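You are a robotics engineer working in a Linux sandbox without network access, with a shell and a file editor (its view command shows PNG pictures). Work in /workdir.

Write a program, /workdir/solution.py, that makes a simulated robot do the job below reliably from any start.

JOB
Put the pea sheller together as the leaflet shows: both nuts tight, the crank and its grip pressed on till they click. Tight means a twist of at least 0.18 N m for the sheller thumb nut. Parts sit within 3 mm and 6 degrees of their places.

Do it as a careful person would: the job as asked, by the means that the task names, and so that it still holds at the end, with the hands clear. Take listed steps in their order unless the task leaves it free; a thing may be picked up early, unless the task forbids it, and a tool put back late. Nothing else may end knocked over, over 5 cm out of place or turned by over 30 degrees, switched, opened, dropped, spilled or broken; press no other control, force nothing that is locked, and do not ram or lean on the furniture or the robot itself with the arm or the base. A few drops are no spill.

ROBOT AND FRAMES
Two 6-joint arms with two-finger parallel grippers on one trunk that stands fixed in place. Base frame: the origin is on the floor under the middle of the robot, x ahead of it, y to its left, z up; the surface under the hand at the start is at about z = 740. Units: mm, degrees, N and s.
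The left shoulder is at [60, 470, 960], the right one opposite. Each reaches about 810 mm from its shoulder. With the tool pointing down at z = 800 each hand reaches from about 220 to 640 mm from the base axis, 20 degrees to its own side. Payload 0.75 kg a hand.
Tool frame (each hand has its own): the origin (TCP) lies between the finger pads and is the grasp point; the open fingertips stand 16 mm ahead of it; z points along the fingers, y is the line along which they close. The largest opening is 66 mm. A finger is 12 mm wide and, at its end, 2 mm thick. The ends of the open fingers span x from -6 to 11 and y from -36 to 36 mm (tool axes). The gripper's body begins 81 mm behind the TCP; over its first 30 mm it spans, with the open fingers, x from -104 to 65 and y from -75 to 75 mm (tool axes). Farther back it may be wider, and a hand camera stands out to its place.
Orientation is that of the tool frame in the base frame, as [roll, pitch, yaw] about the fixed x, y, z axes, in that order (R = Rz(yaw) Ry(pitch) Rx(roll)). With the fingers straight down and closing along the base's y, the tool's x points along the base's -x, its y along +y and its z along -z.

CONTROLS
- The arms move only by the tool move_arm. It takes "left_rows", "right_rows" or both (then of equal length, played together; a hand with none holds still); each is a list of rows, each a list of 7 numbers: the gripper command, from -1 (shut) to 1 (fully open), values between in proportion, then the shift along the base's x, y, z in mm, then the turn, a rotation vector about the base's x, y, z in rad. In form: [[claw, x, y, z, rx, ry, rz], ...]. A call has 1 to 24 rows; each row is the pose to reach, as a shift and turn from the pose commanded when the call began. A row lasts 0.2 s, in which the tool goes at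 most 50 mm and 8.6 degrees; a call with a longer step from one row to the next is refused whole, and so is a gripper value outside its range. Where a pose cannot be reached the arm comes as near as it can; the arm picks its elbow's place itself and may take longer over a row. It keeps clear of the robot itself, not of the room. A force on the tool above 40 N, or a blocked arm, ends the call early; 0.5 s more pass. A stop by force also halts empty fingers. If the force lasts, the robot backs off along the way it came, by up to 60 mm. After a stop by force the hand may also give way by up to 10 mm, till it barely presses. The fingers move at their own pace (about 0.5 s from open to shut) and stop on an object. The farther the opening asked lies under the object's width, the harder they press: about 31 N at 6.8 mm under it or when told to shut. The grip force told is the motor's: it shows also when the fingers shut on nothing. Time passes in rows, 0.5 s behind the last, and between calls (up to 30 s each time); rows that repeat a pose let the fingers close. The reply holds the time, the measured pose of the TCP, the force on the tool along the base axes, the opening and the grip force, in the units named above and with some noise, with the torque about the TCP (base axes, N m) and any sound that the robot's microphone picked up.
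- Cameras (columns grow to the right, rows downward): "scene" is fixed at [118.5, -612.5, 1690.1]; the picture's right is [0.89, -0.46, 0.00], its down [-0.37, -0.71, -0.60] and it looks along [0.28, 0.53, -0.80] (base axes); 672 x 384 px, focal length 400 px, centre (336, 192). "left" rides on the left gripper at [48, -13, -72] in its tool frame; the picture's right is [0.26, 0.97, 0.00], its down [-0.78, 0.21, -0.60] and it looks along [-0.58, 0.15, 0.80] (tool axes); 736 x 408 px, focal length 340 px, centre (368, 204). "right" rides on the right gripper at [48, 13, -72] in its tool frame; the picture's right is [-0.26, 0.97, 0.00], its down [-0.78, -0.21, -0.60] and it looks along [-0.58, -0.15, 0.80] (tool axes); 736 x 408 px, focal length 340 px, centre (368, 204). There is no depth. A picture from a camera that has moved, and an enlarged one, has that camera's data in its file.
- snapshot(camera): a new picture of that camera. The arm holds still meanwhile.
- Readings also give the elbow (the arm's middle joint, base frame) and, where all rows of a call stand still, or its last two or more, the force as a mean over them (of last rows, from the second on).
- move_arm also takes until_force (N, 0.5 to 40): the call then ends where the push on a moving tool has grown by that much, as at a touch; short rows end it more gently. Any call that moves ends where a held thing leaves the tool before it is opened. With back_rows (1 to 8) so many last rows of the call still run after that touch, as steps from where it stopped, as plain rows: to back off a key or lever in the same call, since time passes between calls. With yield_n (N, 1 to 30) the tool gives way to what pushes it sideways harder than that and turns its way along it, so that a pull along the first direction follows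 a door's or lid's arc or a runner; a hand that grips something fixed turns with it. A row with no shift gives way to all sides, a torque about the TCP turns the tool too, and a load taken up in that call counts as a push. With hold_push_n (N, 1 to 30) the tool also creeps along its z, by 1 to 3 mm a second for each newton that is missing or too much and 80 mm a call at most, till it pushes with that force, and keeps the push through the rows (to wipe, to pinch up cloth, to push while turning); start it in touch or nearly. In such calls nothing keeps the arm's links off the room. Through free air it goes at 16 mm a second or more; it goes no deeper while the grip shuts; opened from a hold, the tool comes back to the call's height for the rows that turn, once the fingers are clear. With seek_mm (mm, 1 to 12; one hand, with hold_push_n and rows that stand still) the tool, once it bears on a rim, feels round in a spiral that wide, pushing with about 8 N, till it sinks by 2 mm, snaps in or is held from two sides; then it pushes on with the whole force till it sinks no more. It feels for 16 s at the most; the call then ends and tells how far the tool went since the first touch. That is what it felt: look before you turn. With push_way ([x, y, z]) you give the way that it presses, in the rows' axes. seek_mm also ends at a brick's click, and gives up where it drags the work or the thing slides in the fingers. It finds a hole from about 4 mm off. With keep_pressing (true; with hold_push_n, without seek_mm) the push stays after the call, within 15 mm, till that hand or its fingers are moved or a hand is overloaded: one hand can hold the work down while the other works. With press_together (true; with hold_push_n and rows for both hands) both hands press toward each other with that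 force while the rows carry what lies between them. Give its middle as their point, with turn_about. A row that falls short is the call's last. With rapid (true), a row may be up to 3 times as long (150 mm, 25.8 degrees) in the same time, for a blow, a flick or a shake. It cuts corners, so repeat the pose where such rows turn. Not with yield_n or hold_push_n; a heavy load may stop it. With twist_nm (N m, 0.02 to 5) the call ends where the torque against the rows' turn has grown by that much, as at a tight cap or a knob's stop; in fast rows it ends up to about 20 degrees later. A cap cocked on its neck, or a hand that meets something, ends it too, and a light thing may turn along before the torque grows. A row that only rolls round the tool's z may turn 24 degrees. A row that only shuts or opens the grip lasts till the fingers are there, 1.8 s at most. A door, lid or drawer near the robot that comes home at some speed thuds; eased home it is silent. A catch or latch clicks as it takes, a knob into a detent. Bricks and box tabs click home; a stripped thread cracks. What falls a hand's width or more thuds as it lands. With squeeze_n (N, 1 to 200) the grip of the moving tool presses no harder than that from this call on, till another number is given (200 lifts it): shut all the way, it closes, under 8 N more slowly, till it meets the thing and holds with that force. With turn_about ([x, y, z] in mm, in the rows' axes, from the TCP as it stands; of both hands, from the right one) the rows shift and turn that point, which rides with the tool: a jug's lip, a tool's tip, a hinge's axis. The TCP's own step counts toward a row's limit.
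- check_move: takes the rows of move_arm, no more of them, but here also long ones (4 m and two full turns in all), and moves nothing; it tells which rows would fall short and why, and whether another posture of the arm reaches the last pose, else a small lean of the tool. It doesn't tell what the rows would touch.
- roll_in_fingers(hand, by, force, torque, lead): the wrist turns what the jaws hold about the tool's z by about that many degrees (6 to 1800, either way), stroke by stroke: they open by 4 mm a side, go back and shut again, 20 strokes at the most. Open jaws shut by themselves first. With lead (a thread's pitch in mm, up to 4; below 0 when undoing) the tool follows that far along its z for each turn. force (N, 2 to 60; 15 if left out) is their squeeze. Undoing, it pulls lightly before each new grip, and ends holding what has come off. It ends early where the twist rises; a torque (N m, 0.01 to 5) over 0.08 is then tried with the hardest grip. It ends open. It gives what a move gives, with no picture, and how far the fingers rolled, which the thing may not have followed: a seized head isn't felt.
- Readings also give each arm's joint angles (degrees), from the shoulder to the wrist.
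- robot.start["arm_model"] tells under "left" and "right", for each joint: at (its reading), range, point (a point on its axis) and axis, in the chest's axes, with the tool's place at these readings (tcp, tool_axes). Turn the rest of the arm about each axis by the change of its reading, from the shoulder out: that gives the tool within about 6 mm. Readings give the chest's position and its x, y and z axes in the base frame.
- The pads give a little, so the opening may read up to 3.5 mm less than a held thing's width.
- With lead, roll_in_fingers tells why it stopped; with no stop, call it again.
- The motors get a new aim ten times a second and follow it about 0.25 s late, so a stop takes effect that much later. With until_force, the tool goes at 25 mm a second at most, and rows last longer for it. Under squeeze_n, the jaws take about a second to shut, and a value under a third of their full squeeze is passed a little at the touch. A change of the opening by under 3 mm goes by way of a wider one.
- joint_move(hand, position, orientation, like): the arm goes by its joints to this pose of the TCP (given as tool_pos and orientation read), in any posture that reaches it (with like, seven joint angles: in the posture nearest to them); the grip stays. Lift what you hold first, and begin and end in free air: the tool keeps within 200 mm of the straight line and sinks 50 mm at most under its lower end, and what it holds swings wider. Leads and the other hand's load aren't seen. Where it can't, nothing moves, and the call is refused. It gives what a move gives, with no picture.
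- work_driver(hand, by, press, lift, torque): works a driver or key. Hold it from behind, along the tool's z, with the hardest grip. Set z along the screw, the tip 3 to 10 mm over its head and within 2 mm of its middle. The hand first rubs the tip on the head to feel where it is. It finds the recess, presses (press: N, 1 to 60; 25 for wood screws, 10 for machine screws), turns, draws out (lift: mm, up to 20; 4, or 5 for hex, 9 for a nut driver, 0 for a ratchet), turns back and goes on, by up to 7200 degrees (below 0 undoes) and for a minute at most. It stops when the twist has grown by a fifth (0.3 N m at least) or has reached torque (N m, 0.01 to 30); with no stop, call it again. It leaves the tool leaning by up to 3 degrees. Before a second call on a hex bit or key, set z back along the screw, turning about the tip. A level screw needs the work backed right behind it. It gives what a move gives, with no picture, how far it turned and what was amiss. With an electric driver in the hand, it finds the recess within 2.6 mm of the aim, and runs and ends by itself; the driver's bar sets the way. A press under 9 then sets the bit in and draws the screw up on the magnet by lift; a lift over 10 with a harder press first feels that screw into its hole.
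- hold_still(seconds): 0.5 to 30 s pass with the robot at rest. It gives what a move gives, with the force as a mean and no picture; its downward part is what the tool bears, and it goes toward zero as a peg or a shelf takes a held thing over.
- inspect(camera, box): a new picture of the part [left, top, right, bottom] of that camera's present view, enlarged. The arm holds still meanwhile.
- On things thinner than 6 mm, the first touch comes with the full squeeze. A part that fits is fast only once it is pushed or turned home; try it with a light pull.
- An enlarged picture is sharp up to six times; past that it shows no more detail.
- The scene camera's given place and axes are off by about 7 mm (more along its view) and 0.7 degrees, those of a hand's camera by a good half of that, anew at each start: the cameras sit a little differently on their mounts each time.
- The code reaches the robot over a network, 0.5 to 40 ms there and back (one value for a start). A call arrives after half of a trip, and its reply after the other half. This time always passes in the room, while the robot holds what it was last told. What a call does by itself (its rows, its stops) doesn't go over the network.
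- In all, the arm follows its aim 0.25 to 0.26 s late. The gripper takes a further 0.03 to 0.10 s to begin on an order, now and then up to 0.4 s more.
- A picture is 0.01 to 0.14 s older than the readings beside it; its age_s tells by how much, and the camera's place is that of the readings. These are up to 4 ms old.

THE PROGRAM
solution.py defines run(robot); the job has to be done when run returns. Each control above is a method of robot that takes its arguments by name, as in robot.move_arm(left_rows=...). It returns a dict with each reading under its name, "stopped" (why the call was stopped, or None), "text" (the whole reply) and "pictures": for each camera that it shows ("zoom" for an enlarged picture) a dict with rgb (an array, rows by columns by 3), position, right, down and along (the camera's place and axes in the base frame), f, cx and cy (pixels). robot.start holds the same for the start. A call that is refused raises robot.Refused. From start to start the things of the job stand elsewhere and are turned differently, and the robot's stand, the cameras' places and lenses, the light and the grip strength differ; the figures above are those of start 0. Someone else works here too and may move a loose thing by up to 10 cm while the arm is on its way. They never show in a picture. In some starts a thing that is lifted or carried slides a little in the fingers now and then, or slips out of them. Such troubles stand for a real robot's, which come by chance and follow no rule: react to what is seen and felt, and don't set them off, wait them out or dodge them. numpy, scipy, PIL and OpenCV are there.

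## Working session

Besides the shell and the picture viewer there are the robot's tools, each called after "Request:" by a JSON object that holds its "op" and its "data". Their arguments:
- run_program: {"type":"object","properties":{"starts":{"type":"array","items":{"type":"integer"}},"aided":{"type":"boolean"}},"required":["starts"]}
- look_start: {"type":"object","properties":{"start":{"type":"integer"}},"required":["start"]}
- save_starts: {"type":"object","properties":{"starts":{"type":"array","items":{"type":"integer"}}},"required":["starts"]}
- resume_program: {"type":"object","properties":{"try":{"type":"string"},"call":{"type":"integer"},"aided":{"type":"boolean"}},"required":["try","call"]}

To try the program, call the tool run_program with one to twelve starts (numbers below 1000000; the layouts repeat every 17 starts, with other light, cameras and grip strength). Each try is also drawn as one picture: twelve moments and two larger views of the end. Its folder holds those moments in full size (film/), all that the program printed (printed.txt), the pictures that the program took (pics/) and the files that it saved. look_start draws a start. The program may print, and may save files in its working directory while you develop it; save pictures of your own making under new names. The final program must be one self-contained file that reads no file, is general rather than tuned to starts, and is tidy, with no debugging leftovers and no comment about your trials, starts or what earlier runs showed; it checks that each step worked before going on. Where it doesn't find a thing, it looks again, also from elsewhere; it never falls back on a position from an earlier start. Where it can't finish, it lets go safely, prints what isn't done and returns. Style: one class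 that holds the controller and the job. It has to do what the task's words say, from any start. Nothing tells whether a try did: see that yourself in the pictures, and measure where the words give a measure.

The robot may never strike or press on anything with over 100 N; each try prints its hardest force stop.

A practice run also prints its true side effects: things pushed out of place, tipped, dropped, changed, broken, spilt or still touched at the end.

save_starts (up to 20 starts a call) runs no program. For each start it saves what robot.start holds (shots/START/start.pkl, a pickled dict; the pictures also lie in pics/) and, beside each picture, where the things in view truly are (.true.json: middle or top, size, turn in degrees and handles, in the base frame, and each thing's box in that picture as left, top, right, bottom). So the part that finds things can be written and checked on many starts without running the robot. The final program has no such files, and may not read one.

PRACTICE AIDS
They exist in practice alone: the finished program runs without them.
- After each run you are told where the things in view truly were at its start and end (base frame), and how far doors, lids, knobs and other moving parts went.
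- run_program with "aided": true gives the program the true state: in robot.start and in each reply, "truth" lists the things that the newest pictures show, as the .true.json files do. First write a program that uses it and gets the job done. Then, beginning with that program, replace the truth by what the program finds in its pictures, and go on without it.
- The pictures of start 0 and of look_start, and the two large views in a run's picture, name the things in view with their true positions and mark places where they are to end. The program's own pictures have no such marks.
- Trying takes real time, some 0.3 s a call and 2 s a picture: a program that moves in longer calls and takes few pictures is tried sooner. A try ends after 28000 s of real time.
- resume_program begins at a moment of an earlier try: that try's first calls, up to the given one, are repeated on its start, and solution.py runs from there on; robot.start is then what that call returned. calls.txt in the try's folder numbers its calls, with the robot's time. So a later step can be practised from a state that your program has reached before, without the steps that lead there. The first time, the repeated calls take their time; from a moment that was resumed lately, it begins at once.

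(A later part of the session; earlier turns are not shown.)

```bash
cd /workdir; ls; wc -l src/*.py dev/*.py; cat build.py; cat dev/e10.py
```

```text
bak
build.py
dev
pics
runs
shots
solution.py
src
start0
tab.py
v
   231 src/a_geom.py
   262 src/b_shapes.py
   248 src/c_view.py
   153 src/d_kin.py
   203 src/e_arm.py
   137 src/f_plan.py
   315 src/g_find.py
   115 src/h_grasp.py
   219 src/i_handle.py
   149 src/j_job.py
    50 dev/bundle.py
    12 dev/crop.py
    92 dev/dbg.py
    28 dev/e1.py
    48 dev/e10.py
    25 dev/e2.py
    51 dev/e3.py
    34 dev/e4.py
     7 dev/e5.py
    13 dev/e6.py
    18 dev/e7.py
    15 dev/e8.py
    28 dev/e9.py
    21 dev/kin.py
    64 dev/lib0.py
    11 dev/mont.py
     5 dev/mv.py
    14 dev/mv2.py
    16 dev/r5.py
    11 dev/sh.py
    70 dev/shapes_p.py
    10 dev/sim.py
     7 dev/sub.py
    16 dev/t1.py
    26 dev/t10.py
    15 dev/t11.py
     8 dev/t12.py
    18 dev/t13.py
    12 dev/t14.py
     4 dev/t15.py
    19 dev/t16.py
    11 dev/t17.py
    10 dev/t18.py
    12 dev/t19.py
    21 dev/t2.py
    20 dev/t20.py
    28 dev/t21.py
    28 dev/t3.py
    10 dev/t4.py
    32 dev/t5.py
    41 dev/t6.py
    10 dev/t7.py
    16 dev/t8.py
    22 dev/t9.py
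     8 dev/truth.py
    33 dev/vis.py
  3102 total
import sys,glob
src=''.join(open(f).read() for f in sorted(glob.glob('/workdir/src/*.py')))
for f in sys.argv[1:]: src+='\n\n'+open(f).read()
open('/workdir/solution.py','w').write(src); compile(src,'s','exec'); print(src.count('\n'),'lines')
RESUME=('015_start0',568)
def take(j,seat):
    for moves in range(6):
        try:
            loose=[t for t in j.things if t.kind is seat.kind and t.seat is None]
            thing=min(loose,key=lambda thing: np.linalg.norm(thing.centre - (j.frame @ seat.place)[:3, 3]))
            plan=j.prepare(thing,goal=j.seat_costs(thing,seat),patience=4+3*moves); j.pick(thing,plan)
            if plan.spot is None: return plan.arm
            j.put_down(plan.arm,plan.spot)
        except Setback as s: j.recover(s)
def nut(j,seat):
    arm=take(j,seat); R=j.frame[:3,:3]; j.gauge(arm); twin=j.bring(arm,j.frame@seat.place,j.exit(seat),2.5)
    j.follow(arm,j.sweep(arm.joints,np.r_[arm.joints[:5],-150]))
    seen=j.check_frame(arm); j.gauge(arm); log('hold',arm.hold[:3,3],arm.hold[:3,2],'q',arm.joints)
    stud=(seen@seat.place)[:3,3]+Z*seat.mouth
    def at(d,T=None):
        T=arm.tool if T is None else T; T=pose(T[:3,3],swing((T@arm.hold)[:3,2],Z)@T[:3,:3]); return shifted(T,stud+R@d-(T@arm.hold)[:3,3])
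    def rep(tag): log(now(j),tag,((arm.tool@arm.hold)[:3,3]-stud)@R,'tilt',tilt(arm.tool@arm.hold),'J6',arm.joints[5],'F',arm.force,j.reply[arm.name+'_moment'],'w',arm.width)
    T=at((0,0,5)); j.straight(arm,T,.25); j.settle(arm,T,arm.hold[:3,3]); rep('above')
    j.straight(arm,at((0,0,-8),T),.12,free=False); rep('pushed')
    for d in ((3,0),(0,3),(-3,0),(0,-3),(0,0)):
        j.follow(arm,arm.inverse(at((*d,-8),T),arm.joints[3]),.15,free=False); rep('side %s'%(d,))
    path=arm.trace([at((0,0,-8),T@spin(Z,a)) for a in range(10,301,10)],arm.joints); j.follow(arm,path,1,free=False); rep('turned'); T=T@spin(Z,300)
    j.follow(arm,arm.inverse(at((0,0,2),T),arm.joints[3]),.15,free=False); rep('pulled'); j.close_up(arm,arm.load)
    j.follow(arm,arm.inverse(at((0,0,-6),T),arm.joints[3]),.15,free=False); rep('pushed')
    j.relax(arm); rep('relaxed'); thing=arm.load; mark(j,'nut on')
    for k,by in enumerate((360,1800,1800,1800,1800)):
        j.call('roll_in_fingers',hand=arm.name,by=by,force=15,torque=0.3,lead=1); rep('rolled'); log({k:v for k,v in j.reply.items() if not k.startswith(('left','right','chest','text','pictures'))})
        thing.pose=arm.tool@arm.hold; v=j.close_up(arm,thing); place=pose(stud)
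        fits=[v.fit(NUT.shape,shifted(place,-h*Z),spread(1,(.7,.7,1.5))) for h in range(0,19,2)]; b=max(fits,key=lambda f:f.score); log('  nut seen',b.score,b.pose[:3,3]-stud)
        if j.reply['stopped'] or 'twist' in j.reply['text']: break
    arm.aim=arm.told_joints.copy(); arm.load=None; arm.claw=2*arm.width/OPENING-1; thing.seat,seat.thing=seat,thing
    sag=arm.sag.copy(); j.straight(arm,shifted(arm.tool,40*Z),.25); log('sag change',arm.sag-sag); j.misfit(arm,seat)
def press(j,seat):
    arm=take(j,seat); thing=arm.load; tool=j.insert(arm,seat,[seat.mouth-6]); way=j.frame[:3,:3]@seat.way; mark(j,'at mouth'); f0=j.frame
    for beyond in range(-6,31,3):
        j.follow(arm,arm.inverse(shifted(tool,beyond*way),arm.joints[3]),.12,free=False)
        log(now(j),'beyond',beyond,(arm.tool-tool)[:3,3]@j.frame[:3,:3],offset(tool,arm.tool)[:3]*57.3,'F',arm.force@j.frame[:3,:3],'w',arm.width)
        if 'click' in j.reply['text']: break
    j.gauge(arm); j.release(arm,2.5); thing.seat,seat.thing=seat,thing; j.doubt_frame(2,5); j.misfit(arm,seat); log('frame moved',offset(f0,j.frame)*DEG)
def run(robot):
    j=begin(robot,RESUME)
    for name,f in (('bridge',lambda:j.install(j.steps[7][0])),('nut',lambda:nut(j,j.steps[8][0])),('crank',lambda:press(j,j.steps[9][0])),('grip',lambda:press(j,j.steps[10][0]))):
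        try: mark(j,name); f()
        except Exception:
            log(traceback.format_exc())
            if any(a.load for a in j.arms): break
    finish(j)
```

```bash
cd /workdir; cp -r src bak/src_2240; cat src/a_geom.py src/b_shapes.py
```

```text
"""Assembles the pea sheller with two arms, guided by the hand cameras.

The parts are described as solids.  Their poses are measured by fitting the
solids' edges to the pictures, and every part is set against the frame as the
same camera sees it, so the arms' own errors drop out.
"""
import collections
import functools
import itertools

import cv2
import numpy as np
from scipy.spatial import ConvexHull
from scipy.spatial.transform import Rotation

X, Y, Z = np.eye(3)


# ---------------------------------------------------------------- rigid motions

def unit(v):
    v = np.asarray(v, float)
    return v / np.maximum(np.linalg.norm(v, axis=-1, keepdims=True), 1e-12)


def rot(vector):
    return cv2.Rodrigues(np.asarray(vector, float))[0]


def rotvec(matrix):
    return Rotation.from_matrix(matrix).as_rotvec()


def turn(axis, degrees):
    return rot(unit(axis) * np.radians(degrees))


def pose(position=(0, 0, 0), rotation=None):
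    result = np.eye(4)
    result[:3, 3] = position
    if rotation is not None:
        result[:3, :3] = rotation
    return result


def spin(axis, degrees):
    return pose(rotation=turn(axis, degrees))


def inv(t):
    return pose(-t[:3, :3].T @ t[:3, 3], t[:3, :3].T)


def apply(t, points):
    return np.asarray(points, float) @ t[:3, :3].T + t[:3, 3]


def shifted(t, shift):
    return pose(t[:3, 3] + shift, t[:3, :3])


def nudge(t, twist):
    """The pose moved by a twist (turn in rad, shift in mm) in its own axes."""
    return t @ pose(twist[3:], rot(twist[:3]))


def offset(a, b):
    """The twist that nudges pose a to pose b."""
    d = inv(a) @ b
    return np.r_[rotvec(d[:3, :3]), d[:3, 3]]


def skew(v):
    return np.array([[0, -v[2], v[1]], [v[2], 0, -v[0]], [-v[1], v[0], 0.]])


def adjoint(t):
    """Takes a twist in the axes of t to the axes in which t is given."""
    r = t[:3, :3]
    return np.block([[r, np.zeros((3, 3))], [skew(t[:3, 3]) @ r, r]])


def angle(a, b):
    return float(np.degrees(np.arccos(np.clip(unit(a) @ unit(b), -1, 1))))


def swing(a, b):
    """The shortest rotation that takes direction a to direction b."""
    axis = np.cross(a, b)
    return turn(axis if np.linalg.norm(axis) > 1e-9 else np.cross(a, (0.6, 0.8, 0)), angle(a, b))


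def heading(v):
    return float(np.degrees(np.arctan2(v[1], v[0])))


def orthonormal(m):
    u, _, vt = np.linalg.svd(m)
    return u @ vt


def spread(degrees, mm):
    """A covariance of twists from standard deviations of turn and shift."""
    return np.diag(np.r_[np.radians(np.ones(3) * degrees), np.ones(3) * mm] ** 2)


# ---------------------------------------------------------------- solids

class Piece:
    """A convex solid with the straight edges, circles and cones that outline it."""

    def __init__(self, corners, lines=(), circles=(), cones=(), solid=True, trust=1.0):
        self.corners = np.array(corners, float)
        self.lines, self.circles, self.cones = list(lines), list(circles), list(cones)
        self.solid, self.trust = solid, trust


def loft(first, second, trust=1.0):
    first, second = np.array(first, float), np.array(second, float)
    lines = [*zip(first, second), *zip(first, np.roll(first, 1, 0)), *zip(second, np.roll(second, 1, 0))]
    return [Piece(np.r_[first, second], lines, trust=trust)]


def slab(x, outline, trust=1.0):
    """An outline in y and z, drawn out along x."""
    return loft(*([(end, y, z) for y, z in outline] for end in x), trust=trust)


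def box(x, y, z, trust=1.0):
    return slab(x, [(y[0], z[0]), (y[1], z[0]), (y[1], z[1]), (y[0], z[1])], trust)


def ring(centre, axis, radius, count):
    u = unit(np.cross(axis, X if abs(axis[0]) < 0.9 else Y))
    v = np.cross(axis, u)
    a = np.arange(count)[:, None] * 2 * np.pi / count
    return centre + radius * (np.cos(a) * u + np.sin(a) * v), np.cos(a) * v - np.sin(a) * u


def lathe(origin, axis, profile, trust=1.0):
    """A convex turned solid from (radius, height) pairs."""
    stations = [(np.array(origin, float) + axis * h, r) for r, h in profile]
    corners = np.vstack([ring(c, axis, r, 12)[0] for c, r in stations])
    return [Piece(corners, circles=[(c, axis, r) for c, r in stations],
                  cones=[(*a, *b) for a, b in zip(stations, stations[1:])], trust=trust)]


def rim(centre, axis, radius, trust=1.0):
    """The mouth of a hole."""
    return [Piece([centre], circles=[(np.array(centre, float), axis, radius)], solid=False, trust=trust)]


class Shape:
    """A rigid thing made of pieces: its edges for fitting, its planes for rays and clearance."""

    def __init__(self, pieces, step=2.0):
        self.step = step
        self.pieces = pieces
        self.size_doubt = 1e-4
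        self.solids = [p for p in pieces if p.solid]
        planes = [np.unique(ConvexHull(p.corners).equations.round(4), axis=0) for p in self.solids]
        self.starts = np.cumsum([0] + [len(p) for p in planes[:-1]])
        self.planes = np.vstack(planes).astype(np.float32)
        self.corners = np.vstack([p.corners for p in self.solids])
        self.cuts = np.cumsum([len(p.corners) for p in self.solids])[:-1]
        self.low, self.high = self.corners.min(0), self.corners.max(0)
        self.centre = (self.low + self.high) / 2
        self.radius = np.linalg.norm(self.corners - self.centre, axis=1).max()
        self.points, self.tangents, self.trust = self._creases()

    def _along(self, a, b):
        count = max(1, int(np.linalg.norm(b - a) / self.step))
        share = (np.arange(count)[:, None] + 0.5) / count
        return a + share * (b - a), np.tile(unit(b - a), (count, 1))

    def _creases(self):
        rows = []
        for piece in self.pieces:
            for a, b in piece.lines:
                points, tangents = self._along(a, b)
                u = unit(np.cross(tangents[0], [0.31, 0.53, 0.79]))
                around = np.arange(16)[:, None] * np.pi / 8
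                probes = points[:, None] + 0.3 * (np.cos(around) * u + np.sin(around) * np.cross(tangents[0], u))
                inside = (self.distance(probes.reshape(-1, 3)) < 0).reshape(-1, 16).sum(1)
                real = (inside < 16) & (inside != 8)
                rows.append(np.c_[points, tangents, np.full(len(points), piece.trust)][real])
            for centre, axis, radius in piece.circles:
                points, tangents = ring(centre, axis, radius, max(10, int(2 * np.pi * radius / self.step)))
                real = self.distance(points) > -0.2
                rows.append(np.c_[points, tangents, np.full(len(points), piece.trust)][real])
        rows = np.vstack(rows)
        rows = rows[np.sort(np.unique(rows[:, :3].round(1), axis=0, return_index=True)[1])]
        return rows[:, :3], rows[:, 3:6], rows[:, 6]

    def edges(self, eye):
        """Points, tangents and trust of the creases, and of round outlines as seen from eye."""
        rows = [(self.points, self.tangents, self.trust)]
        for piece in self.pieces:
            for a, ra, b, rb in piece.cones:
                axis, length = unit(b - a), np.linalg.norm(b - a)
                height = (eye - a) @ axis
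                side = eye - a - height * axis
                cos = (ra + (rb - ra) * height / length) / max(np.linalg.norm(side), 1e-6)
                if abs(cos) < 0.98 and length > 0.8 * self.step:
                    for sign in (-1, 1):
                        out = cos * unit(side) + sign * np.sqrt(1 - cos * cos) * np.cross(axis, unit(side))
                        points, tangents = self._along(a + ra * out, b + rb * out)
                        rows.append((points, tangents, np.full(len(points), 1.5 * piece.trust)))
        return [np.concatenate(column) for column in zip(*rows)]

    def distance(self, points):
        """A lower bound of each point's distance from the shape, below zero inside."""
        heights = np.asarray(points, np.float32) @ self.planes[:, :3].T + self.planes[:, 3]
        return np.maximum.reduceat(heights, self.starts, axis=1).min(1)

    def hides(self, eye, points, grow=-0.15):
        """Which of the points the shape, grown by that much, hides from eye."""
        rays = points - eye
        share = np.clip(rays @ (self.centre - eye) / (rays * rays).sum(1), 0, 1)
        near = np.linalg.norm(eye + share[:, None] * rays - self.centre, axis=1) < self.radius + 2 * abs(grow)
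        hidden = np.zeros(len(points), bool)
        if near.any():
            rate = rays[near].astype(np.float32) @ self.planes[:, :3].T
            rate[np.abs(rate) < 1e-7] = 1e-7
            at = (grow - self.planes[:, :3] @ eye - self.planes[:, 3]).astype(np.float32) / rate
            enter = np.maximum.reduceat(np.where(rate < 0, at, 0), self.starts, axis=1)
            leave = np.minimum.reduceat(np.where(rate > 0, at, 1), self.starts, axis=1)
            hidden[near] = (np.maximum(enter, 0) < np.minimum(leave, 1)).any(1)
        return hidden



# ---------------------------------------------------------------- the things

def studs():
    return [piece for x in (-62, 62) for piece in lathe((x, 20, 0), Z, [(3, 140.2), (3, 162.5), (1.2, 165)])]


def frame_shape():
    pieces = box((-77.4, 77.4), (-101.6, 101.6), (0, 10.5), 0.3) + studs()
    for side in (-1, 1):
        x = (side * 62 - 5.8, side * 62 + 5.8)
        pieces += box(x, (-28.9, 28.9), (10.5, 59.2))
        for end in (-1, 1):
            pieces += box(x, (end * 11.15, end * 28.9), (59.2, 140.2))
            pieces += slab(x, [(end * 28.9, 39.5), (end * 52, 61.5), (end * 52, 69.4), (end * 28.9, 69.4)])
            pieces += lathe((side * 62, end * 42, 0), Z, [(2.9, 69.4), (2.9, 87.5), (1.2, 89.5)])
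            pieces += box((side * 45.4, side * 48.9), (end * 36, end * 92.3), (10.5, 16.4), 0.5)
            pieces += box((-36, 36), (end * (64.1 + side * 31.7), end * (64.1 + side * 35.2)), (10.5, 16.4), 0.5)
    return Shape(pieces, 3.0)


def fork_shape():
    pieces = box((-6.7, 6.7), (-10.4, 10.4), (0, 8.7))
    for side in (-1, 1):
        pieces += box((-6.7, 6.7), (side * 5.6, side * 10.4), (8.7, 48.8))
        pieces += box((side * 6.7, side * 10), (-15, 15), (0, 8.7))
        for end in (-1, 1):
            pieces += box((side * 6.7, side * 10), (end * 5.6, end * 15), (8.7, 48.8))
    return Shape(pieces, 1.5)


def block_shape():
    pieces = box((-6.7, 6.7), (-10.4, 10.4), (0, 13.7)) + lathe((0, 0, 0), Z, [(3.5, 13.7), (3.5, 22.6), (2.3, 24.1)])
    return Shape(pieces + box((-10, -6.7), (-15, 15), (0, 13.7)) + box((6.7, 10), (-15, 15), (0, 13.7)), 1.2)


def roller_shape(driven):
    pieces = lathe((0, 0, 0), Z, [(13.5, -36.2), (15, -34.7), (15, 34.7), (13.5, 36.2)])
    for side, end in ((-1, 76.2), (1, 82 if driven else 76.2)):
        pieces += lathe((0, 0, 0), side * Z, [(7.5, 36.2), (7.5, 51.5)])
        pieces += lathe((0, 0, 0), side * Z, [(5, 51.5), (5, end)])
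    return Shape(pieces + (lathe((0, 0, 0), Z, [(3.9, 82), (3.9, 98.8), (2.5, 100.2)]) if driven else []))


def guide_shape():
    pieces = box((-25, 25), (-20, 20), (11.5, 14.5)) + box((-55, 55), (-3.9, 3.9), (0, 11.5))
    for side in (-1, 1):
        pieces += box((side * 22.2, side * 25), (-20, 20), (14.5, 28.5))
        pieces += lathe((side * 62, 0, 0), Z, [(7.9, 0), (7.9, 11)])
        pieces += rim((side * 62, 0, 11), Z, 3.6) + rim((side * 62, 0, 0), Z, 3.6)
    return Shape(pieces)


def catcher_shape():
    pieces = box((-42.5, 42.5), (-29, 29), (0, 3.2))
    for side in (-1, 1):
        pieces += box((side * 39.7, side * 42.5), (-29, 29), (3.2, 29.3))
        pieces += box((-39.7, 39.7), (side * 26.2, side * 29), (3.2, 29.3))
    return Shape(pieces, 2.5)


def bridge_shape():
    pieces = box((-74, 74), (-26.1, 28.8), (0, 8)) + box((-29.5, 29.5), (-5.8, 5.8), (8, 23.5), 0.5)
    for x, z in itertools.product((-62, 62), (0, 8)):
        pieces += rim((x, 20, z), Z, 3.7, 1.5)
    return Shape(pieces, 2.5)


def crank_shape():
    pieces = lathe((0, 0, 0), Z, [(12, 0), (12, 21.3), (11, 22.3)]) + box((10, 44), (-6.7, 6.7), (0, 7.9))
    pieces += lathe((52, 0, 0), Z, [(10, 0), (10, 8.9)]) + lathe((52, 0, 0), Z, [(3.5, 8.9), (3.5, 27.4), (2.5, 28.4)])
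    return Shape(pieces + rim((0, 0, 0), Z, 4.5), 1.5)


def grip_shape():
    pieces = lathe((0, 0, 0), Z, [(9.5, 0), (9.5, 22)]) + rim((0, 0, 0), Z, 4)
    return Shape(pieces + lathe((0, 0, 0), Z, [(9.5, 22), (11, 28.3), (10.9, 34.8), (6.9, 40)]), 1.2)


def nut_shape():
    pieces = lathe((0, 0, 0), Z, [(7.3, 0), (7.3, 5.7)]) + lathe((0, 0, 0), Z, [(13.55, 5.7), (13.55, 16.3), (13.1, 17)])
    return Shape(pieces + rim((0, 0, 17), Z, 4.1) + rim((0, 0, 0), Z, 4.1), 1.2)


def spring_shape():
    pieces = lathe((0, 0, 0), Z, [(6.7, 0.3), (6.7, 17.5)])
    return Shape(pieces + rim((0, 0, 17.5), Z, 4) + rim((0, 0, 0.3), Z, 4), 1.0)


@functools.cache
def finger_shape(width):
    """The two fingers in the tool's axes."""
    pieces = []
    for side in (-1, 1):
        def cut(z, x0, x1):
            inner, outer = (side * (width / 2 - 0.34 + slope * (15 - z)) for slope in (0.0975, 0.408))
            return [(x0, inner, z), (x1, inner, z), (x1, outer + side * 0.05, z), (x0, outer + side * 0.05, z)]
        tip, front, rear = (loft(cut(15, -0.5, 9.8), cut(-2.4, -6.6, 13.5)),
                            loft(cut(-2.4, 3.3, 13.5), cut(-30, 8.9, 19.4)),
                            loft(cut(-2.4, -6.6, 3.3), cut(-30, -16.2, -6.3)))
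        tip[0].lines, front[0].lines, rear[0].lines = tip[0].lines[:8], front[0].lines[:4], rear[0].lines[:4]
        root = loft(cut(-30, -16.2, 19.4), cut(-60, -26, 29))
        root[0].lines = []
        pieces += tip + front + rear + root
    return Shape(pieces, 1.5)


@functools.cache
def hand_balls(width):
    """Points with radii that cover a gripper, in the tool's axes."""
    balls = []
    for back in (0, 3, 6.5, 10, 14, 18, 23, 28, 33, 39, 46, 54, 63, 74, 86):
        radius = max(0.0, (back - 25) * 0.08)
        rear, front = max(-0.5 - 0.35 * back, -26), min(9.8 + 0.27 * back, 29)
        inner, outer = (width / 2 + min(slope * back, most) for slope, most in ((0.09, 6), (0.41, 27)))
        for x in np.linspace(rear + radius, front - radius, 4 if back < 12 else 6):
            for y in np.linspace(inner + radius, outer + 0.3 - radius, 1 + (back > 1) + (back > 25)):
                balls += [(x, side * y, 15.5 - back, radius) for side in (-1, 1)]
    balls += [(x, y, -96, 15) for x in (-12, 12) for y in range(-64, 65, 16)]
    balls += [(x, y, z, 18) for x in (-45, -68, -90) for y in (-12, 12) for z in (-104, -128)]
    balls += [(x, 0, z, radius) for x, z, radius in ((56, -76, 24), (40, -100, 20), (0, -135, 42), (0, -190, 45))]
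    return np.array(balls)


Pinch = collections.namedtuple("Pinch", "point axis width cost pads", defaults=(0.0, ((3.5, 0, 10), (3.5, 0, 12.5))))
Grasp = collections.namedtuple("Grasp", "tool width cost")


class Kind:
    """A sort of part: its shape and paints, how it lies, and where the fingers may pinch it.

    It looks the same after a turn about its z by 360 / order degrees, and end for end if reversible.
    Ups are the directions in it that may point up when it lies; it is put down with the first one up.
    The tilt of a vague part can't be read from its edges, so that part is taken to lie flat."""

    def __init__(self, name, shape, paints, order, ups=(Z,), pinches=(), reversible=False, vague=False):
        self.name, self.shape, self.paints, self.ups = name, shape, paints.split(), ups
        self.order, self.reversible, self.vague = order, reversible, vague
        self.twins = np.array([spin(Z, a) @ pose(shape.centre) @ spin(X, flip) @ pose(-shape.centre)
                               for flip in (0, 180)[:1 + reversible] for a in np.arange(order) * 360 / order])
        self.pinches = [Pinch(*pinch) for pinch in pinches]
        if pinches:
            shape.size_doubt = 0.05 if vague else 0.006

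    def grasps(self):
        """The tool poses, in the part, from which nothing but the pads touches it."""
        result = []
        for pinch in self.pinches:
            balls = hand_balls(pinch.width + 2)
            balls = np.vstack([balls - (0, 0, back, 0) for back in (0, 8, 20)])
            for degrees, side, pad in itertools.product(range(0, 360, 15), (1, -1), pinch.pads):
                way = turn(pinch.axis, degrees) @ (-Z if abs(pinch.axis[2]) < 0.5 else X)
                rotation = np.c_[np.cross(side * pinch.axis, way), side * pinch.axis, way]
                tool = pose(pinch.point - rotation @ pad, rotation)
                if (not any(np.abs(self.twins @ tool - grasp.tool).max((1, 2)).min() < 0.01 for grasp in result)
                        and (self.shape.distance(apply(tool, balls[:, :3])) - balls[:, 3]).min() > 0.3):
                    result.append(Grasp(tool, pinch.width, pinch.cost + pinch.pads.index(pad) ** 2))
        return result

    def attitudes(self, ups, step):
        """Rotations that turn those directions up, with headings about step degrees apart."""
        result = []
        for up in ups:
            span = 360 / self.order if abs(up[2]) > 0.999 else 180 if self.reversible and abs(up[2]) < 0.01 else 360
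            result += [turn(Z, a) @ swing(up, Z) for a in np.linspace(0, span, max(1, int(span / step)), endpoint=False)]
        return result

    def leanings(self, most, step):
        """Directions in the part, step degrees apart, that lie within most degrees of one of its ups."""
        directions = [turn(Z, a) @ turn(Y, polar) @ Z for polar in np.arange(0, 91 if self.reversible else 181, step)
                      for a in np.arange(0, 360 / self.order, step / max(np.sin(np.radians(polar)), 0.01))]
        ups = [twin[:3, :3] @ up for twin in self.twins for up in self.ups]
        return [d for d in directions if 1 < min(angle(d, up) for up in ups) <= most]


ROUND = 24
FRAME = Kind("frame", frame_shape(), "blue", 2)
WHITE_CATCHER, YELLOW_CATCHER = (
    Kind(name, catcher_shape(), paint, 2, (Z, -Z, Y), [((0, 27.6, 20), Y, 2.8), ((41.1, 0, 20), X, 2.8, 0.5), ((0, 0, 12), Y, 58, 4)])
    for name, paint in (("white pea catcher", "grey"), ("yellow hull catcher", "gold")))
FORK = Kind("bearing fork", fork_shape(), "gold", 2, (Z, X, Y, -Z),
            [((0, 10.3, 40), X, 20), ((0, 10.3, 24), X, 20, 2), ((8, 0, 40), Y, 30, 2), ((8, 0, 26), Y, 30, 2.5)])
GREEN_ROLLER, CREAM_ROLLER = (
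    Kind(name, roller_shape(driven), paints, ROUND, (X,), [((0, 0, z), Y, 30, abs(z) / 12) for z in (0, -11, 11, -22, 22)], not driven)
    for name, paints, driven in (("green roller", "green grey", True), ("cream roller", "grey", False)))
BLOCK = Kind("pressure block", block_shape(), "grey", 2, (Z, X, Y),
             [((0, 0, 10), X, 20), ((0, 7, 8), X, 20, 1.5), ((8, 0, 8), Y, 30, 3),
              *(((0, 0, 20.5), turn(Z, a) @ X, 7, 5, ((3.5, 0, 13.5),)) for a in (30, 60, 120, 150))])
SPRING = Kind("spring", spring_shape(), "grey", ROUND, (Z, X),
              [((0, 0, 11), Y, 13.4, 0, ((3.5, 0, 10), (3.5, 0, 12.5), (3.5, 0, 14)))], reversible=True, vague=True)
GUIDE = Kind("pod guide", guide_shape(), "grey", 2, (Z, -Z),
             [((0, 0, 21), X, 50), ((23.6, 0, 24), X, 2.8, 2), ((39, 0, 7), Y, 7.8, 3)])
BRIDGE = Kind("bridge", bridge_shape(), "blue", 1, (Z, -Z),
              [((0, 0, 16), Y, 12), ((18, 0, 16), Y, 12, 2), ((-18, 0, 16), Y, 12, 2), ((0, 1.35, 5), Y, 54.9, 5)])
NUT = Kind("thumb nut", nut_shape(), "gold", ROUND, (Z, X, -Z), [((0, 0, 11.3), Y, 26.6, 0, ((1, 0, 9.2), (3.5, 0, 11.5)))])
CRANK = Kind("crank", crank_shape(), "red grey", 1, (Z, Y, -Y, -Z),
             [((0, 0, 13), Y, 24), ((0, 0, 16), X, 24, 2), ((0, 0, 11.2), Z, 22.3, 3)])
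GRIP = Kind("crank grip", grip_shape(), "grey", ROUND, (Z, X, -Z), [((0, 0, 16), Y, 19), ((0, 0, 31), Y, 22, 2)])
KIT = [GREEN_ROLLER, CREAM_ROLLER, BRIDGE, WHITE_CATCHER, YELLOW_CATCHER, CRANK, GRIP, *2 * [GUIDE, FORK, BLOCK, NUT, SPRING]]

BOARD = Shape(box((-160, 160), (-135, 135), (0, 9)), 50)
BOARD_RIM = Shape(box((152.5, 160), (-135, 135), (9, 37)), 50)
CRADLES = Shape(box((-13, 13), (-68, -56), (-17, 3)) + box((-13, 13), (56, 68), (-17, 3)), 50)
LEAFLET = Shape(loft(*([(0, y, 0), (190, y, 0), (160, y, 290), (156, y, 290)] for y in (-212, 212))), 50)


class Seat:
    """A part's place on the frame.

    Coming along way, the part is lined up from lift mm off and meets the seat's mouth that far from its place."""

    def __init__(self, kind, position, mouth, lift=None, rotation=None, way=-Z):
        self.kind, self.place, self.way = kind, pose(position, rotation), way
        self.mouth, self.lift = mouth, lift or mouth + 15
        self.thing = None


def leaflet_steps():
    level = turn(Y, 90)
    return [[Seat(WHITE_CATCHER, (0, -64.1, 10.5), 6), Seat(YELLOW_CATCHER, (0, 64.1, 10.5), 6)],
            [Seat(FORK, (x, 0, 59.2), 81) for x in (-62, 62)],
            [Seat(GREEN_ROLLER, (0, 0, 73), 42.5, 82, level)],
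            [Seat(CREAM_ROLLER, (0, 0, 103), 12.5, 52, level)],
            [Seat(BLOCK, (x, 0, 108), 32.2) for x in (-62, 62)],
            [Seat(SPRING, (x, 0, 121.7), 10.4, 28) for x in (-62, 62)],
            [Seat(GUIDE, (0, y, 69.4), 20.1) for y in (-42, 42)],
            [Seat(BRIDGE, (0, 0, 140.2), 24.8)],
            [Seat(NUT, (x, 20, 148.2), 16.8) for x in (-62, 62)],
            [Seat(CRANK, (82, 0, 73), 18.2, None, level, -X)],
            [Seat(GRIP, (91, 0, 21), 19.5, None, level, -X)]]


class Thing:
    """A part: where it is believed to be, how surely, and how well the last picture showed it.

    Merit tells how closely edges and outline agreed, support how much of the picture that explained."""

    def __init__(self, kind, place, covariance=None, view=None, merit=0.0, support=0.0):
        self.kind, self.shape = kind, kind.shape
        self.pose, self.covariance, self.view = place, covariance, view
        self.merit, self.support, self.sightings, self.seat = merit, support, 1, None

    @property
    def centre(self):
        return apply(self.pose, self.shape.centre)

    @property
    def corners(self):
        return apply(self.pose, self.shape.corners)

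    def square(self):
        """Turns the pose of a round part about its axis so that its y lies level."""
        if self.kind.order == ROUND and abs(self.pose[2, 2]) < 0.99:
            roll = spin(Z, heading(self.pose[2, :2]))
            self.pose, self.covariance = self.pose @ roll, adjoint(roll.T) @ self.covariance @ adjoint(roll.T).T

    def absorb(self, place, covariance):
        """Weighs in another estimate of the pose."""
        gain = self.covariance @ np.linalg.inv(self.covariance + covariance)
        self.pose = nudge(self.pose, gain @ offset(self.pose, place))
        self.covariance = self.covariance - gain @ self.covariance
```

Request:
{"op": "resume_program", "data": {"try": "015_start0", "call": 568}}

```text
start 0: the program ran to its end; ended at 961 s after 212 calls; force stops 0; side effects: sheller crank is still touched; picture: runs/021_start0/film.png
truly, at the start (base frame, mm): sheller frame middle [366.0, 42.0, 822.0], turned 86.0 degrees; bronze bearing fork middle [443.0, 428.0, 773.0], turned -78.0 degrees; black pressure block middle [278.0, 320.0, 757.0], turned 76.0 degrees; roller spring middle [336.0, 244.0, 758.0], turned 102.0 degrees; tin pod guide middle [513.0, -118.0, 754.0], turned 3.0 degrees; bronze bearing fork middle [374.0, 163.0, 764.0], turned -1.0 degrees; black pressure block middle [519.0, 229.0, 761.0], turned -68.0 degrees; roller spring middle [349.0, 510.0, 749.0], turned -177.0 degrees; tin pod guide middle [565.0, -230.0, 763.0], turned -90.0 degrees; white pea catcher middle [319.0, -194.0, 764.0], turned 77.0 degrees; yellow hull catcher middle [557.0, 61.0, 755.0], turned 71.0 degrees; green drive roller middle [565.0, 328.0, 766.0], turned -176.0 degrees; cream top roller middle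 [500.0, 340.0, 766.0], turned -167.0 degrees; blue bridge plate middle [475.0, -442.0, 759.0], turned 62.0 degrees; sheller thumb nut middle [494.0, 170.0, 753.0], turned -76.0 degrees; sheller thumb nut middle [469.0, 234.0, 757.0], turned -173.0 degrees
truly, at the end (base frame, mm): sheller frame middle [348.0, 30.0, 822.0], turned 90.0 degrees; black pressure block middle [276.0, 320.0, 757.0], turned 77.0 degrees; tin pod guide middle [513.0, -118.0, 754.0], turned 3.0 degrees; bronze bearing fork middle [348.0, -33.0, 824.0], turned 90.0 degrees; black pressure block middle [348.0, -33.0, 861.0], turned -90.0 degrees; tin pod guide middle [565.0, -230.0, 763.0], turned -90.0 degrees; white pea catcher middle [411.0, 31.0, 767.0], turned 89.0 degrees; yellow hull catcher middle [285.0, 29.0, 767.0], turned 90.0 degrees; blue bridge plate middle [346.0, 29.0, 893.0], turned 90.0 degrees; sheller crank middle [519.0, 11.0, 923.0], turned -117.0 degrees; black crank grip middle [265.0, -389.0, 760.0], turned 5.0 degrees; pea sheller leaflet middle [744.0, -7.0, 873.0], turned -90.0 degrees; sheller roller board middle [449.0, 320.0, 759.0], turned -90.0 degrees; sheller guide board middle [450.0, -280.0, 759.0], turned -90.0 degrees
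setback: the thumb nut has left the fingers
```

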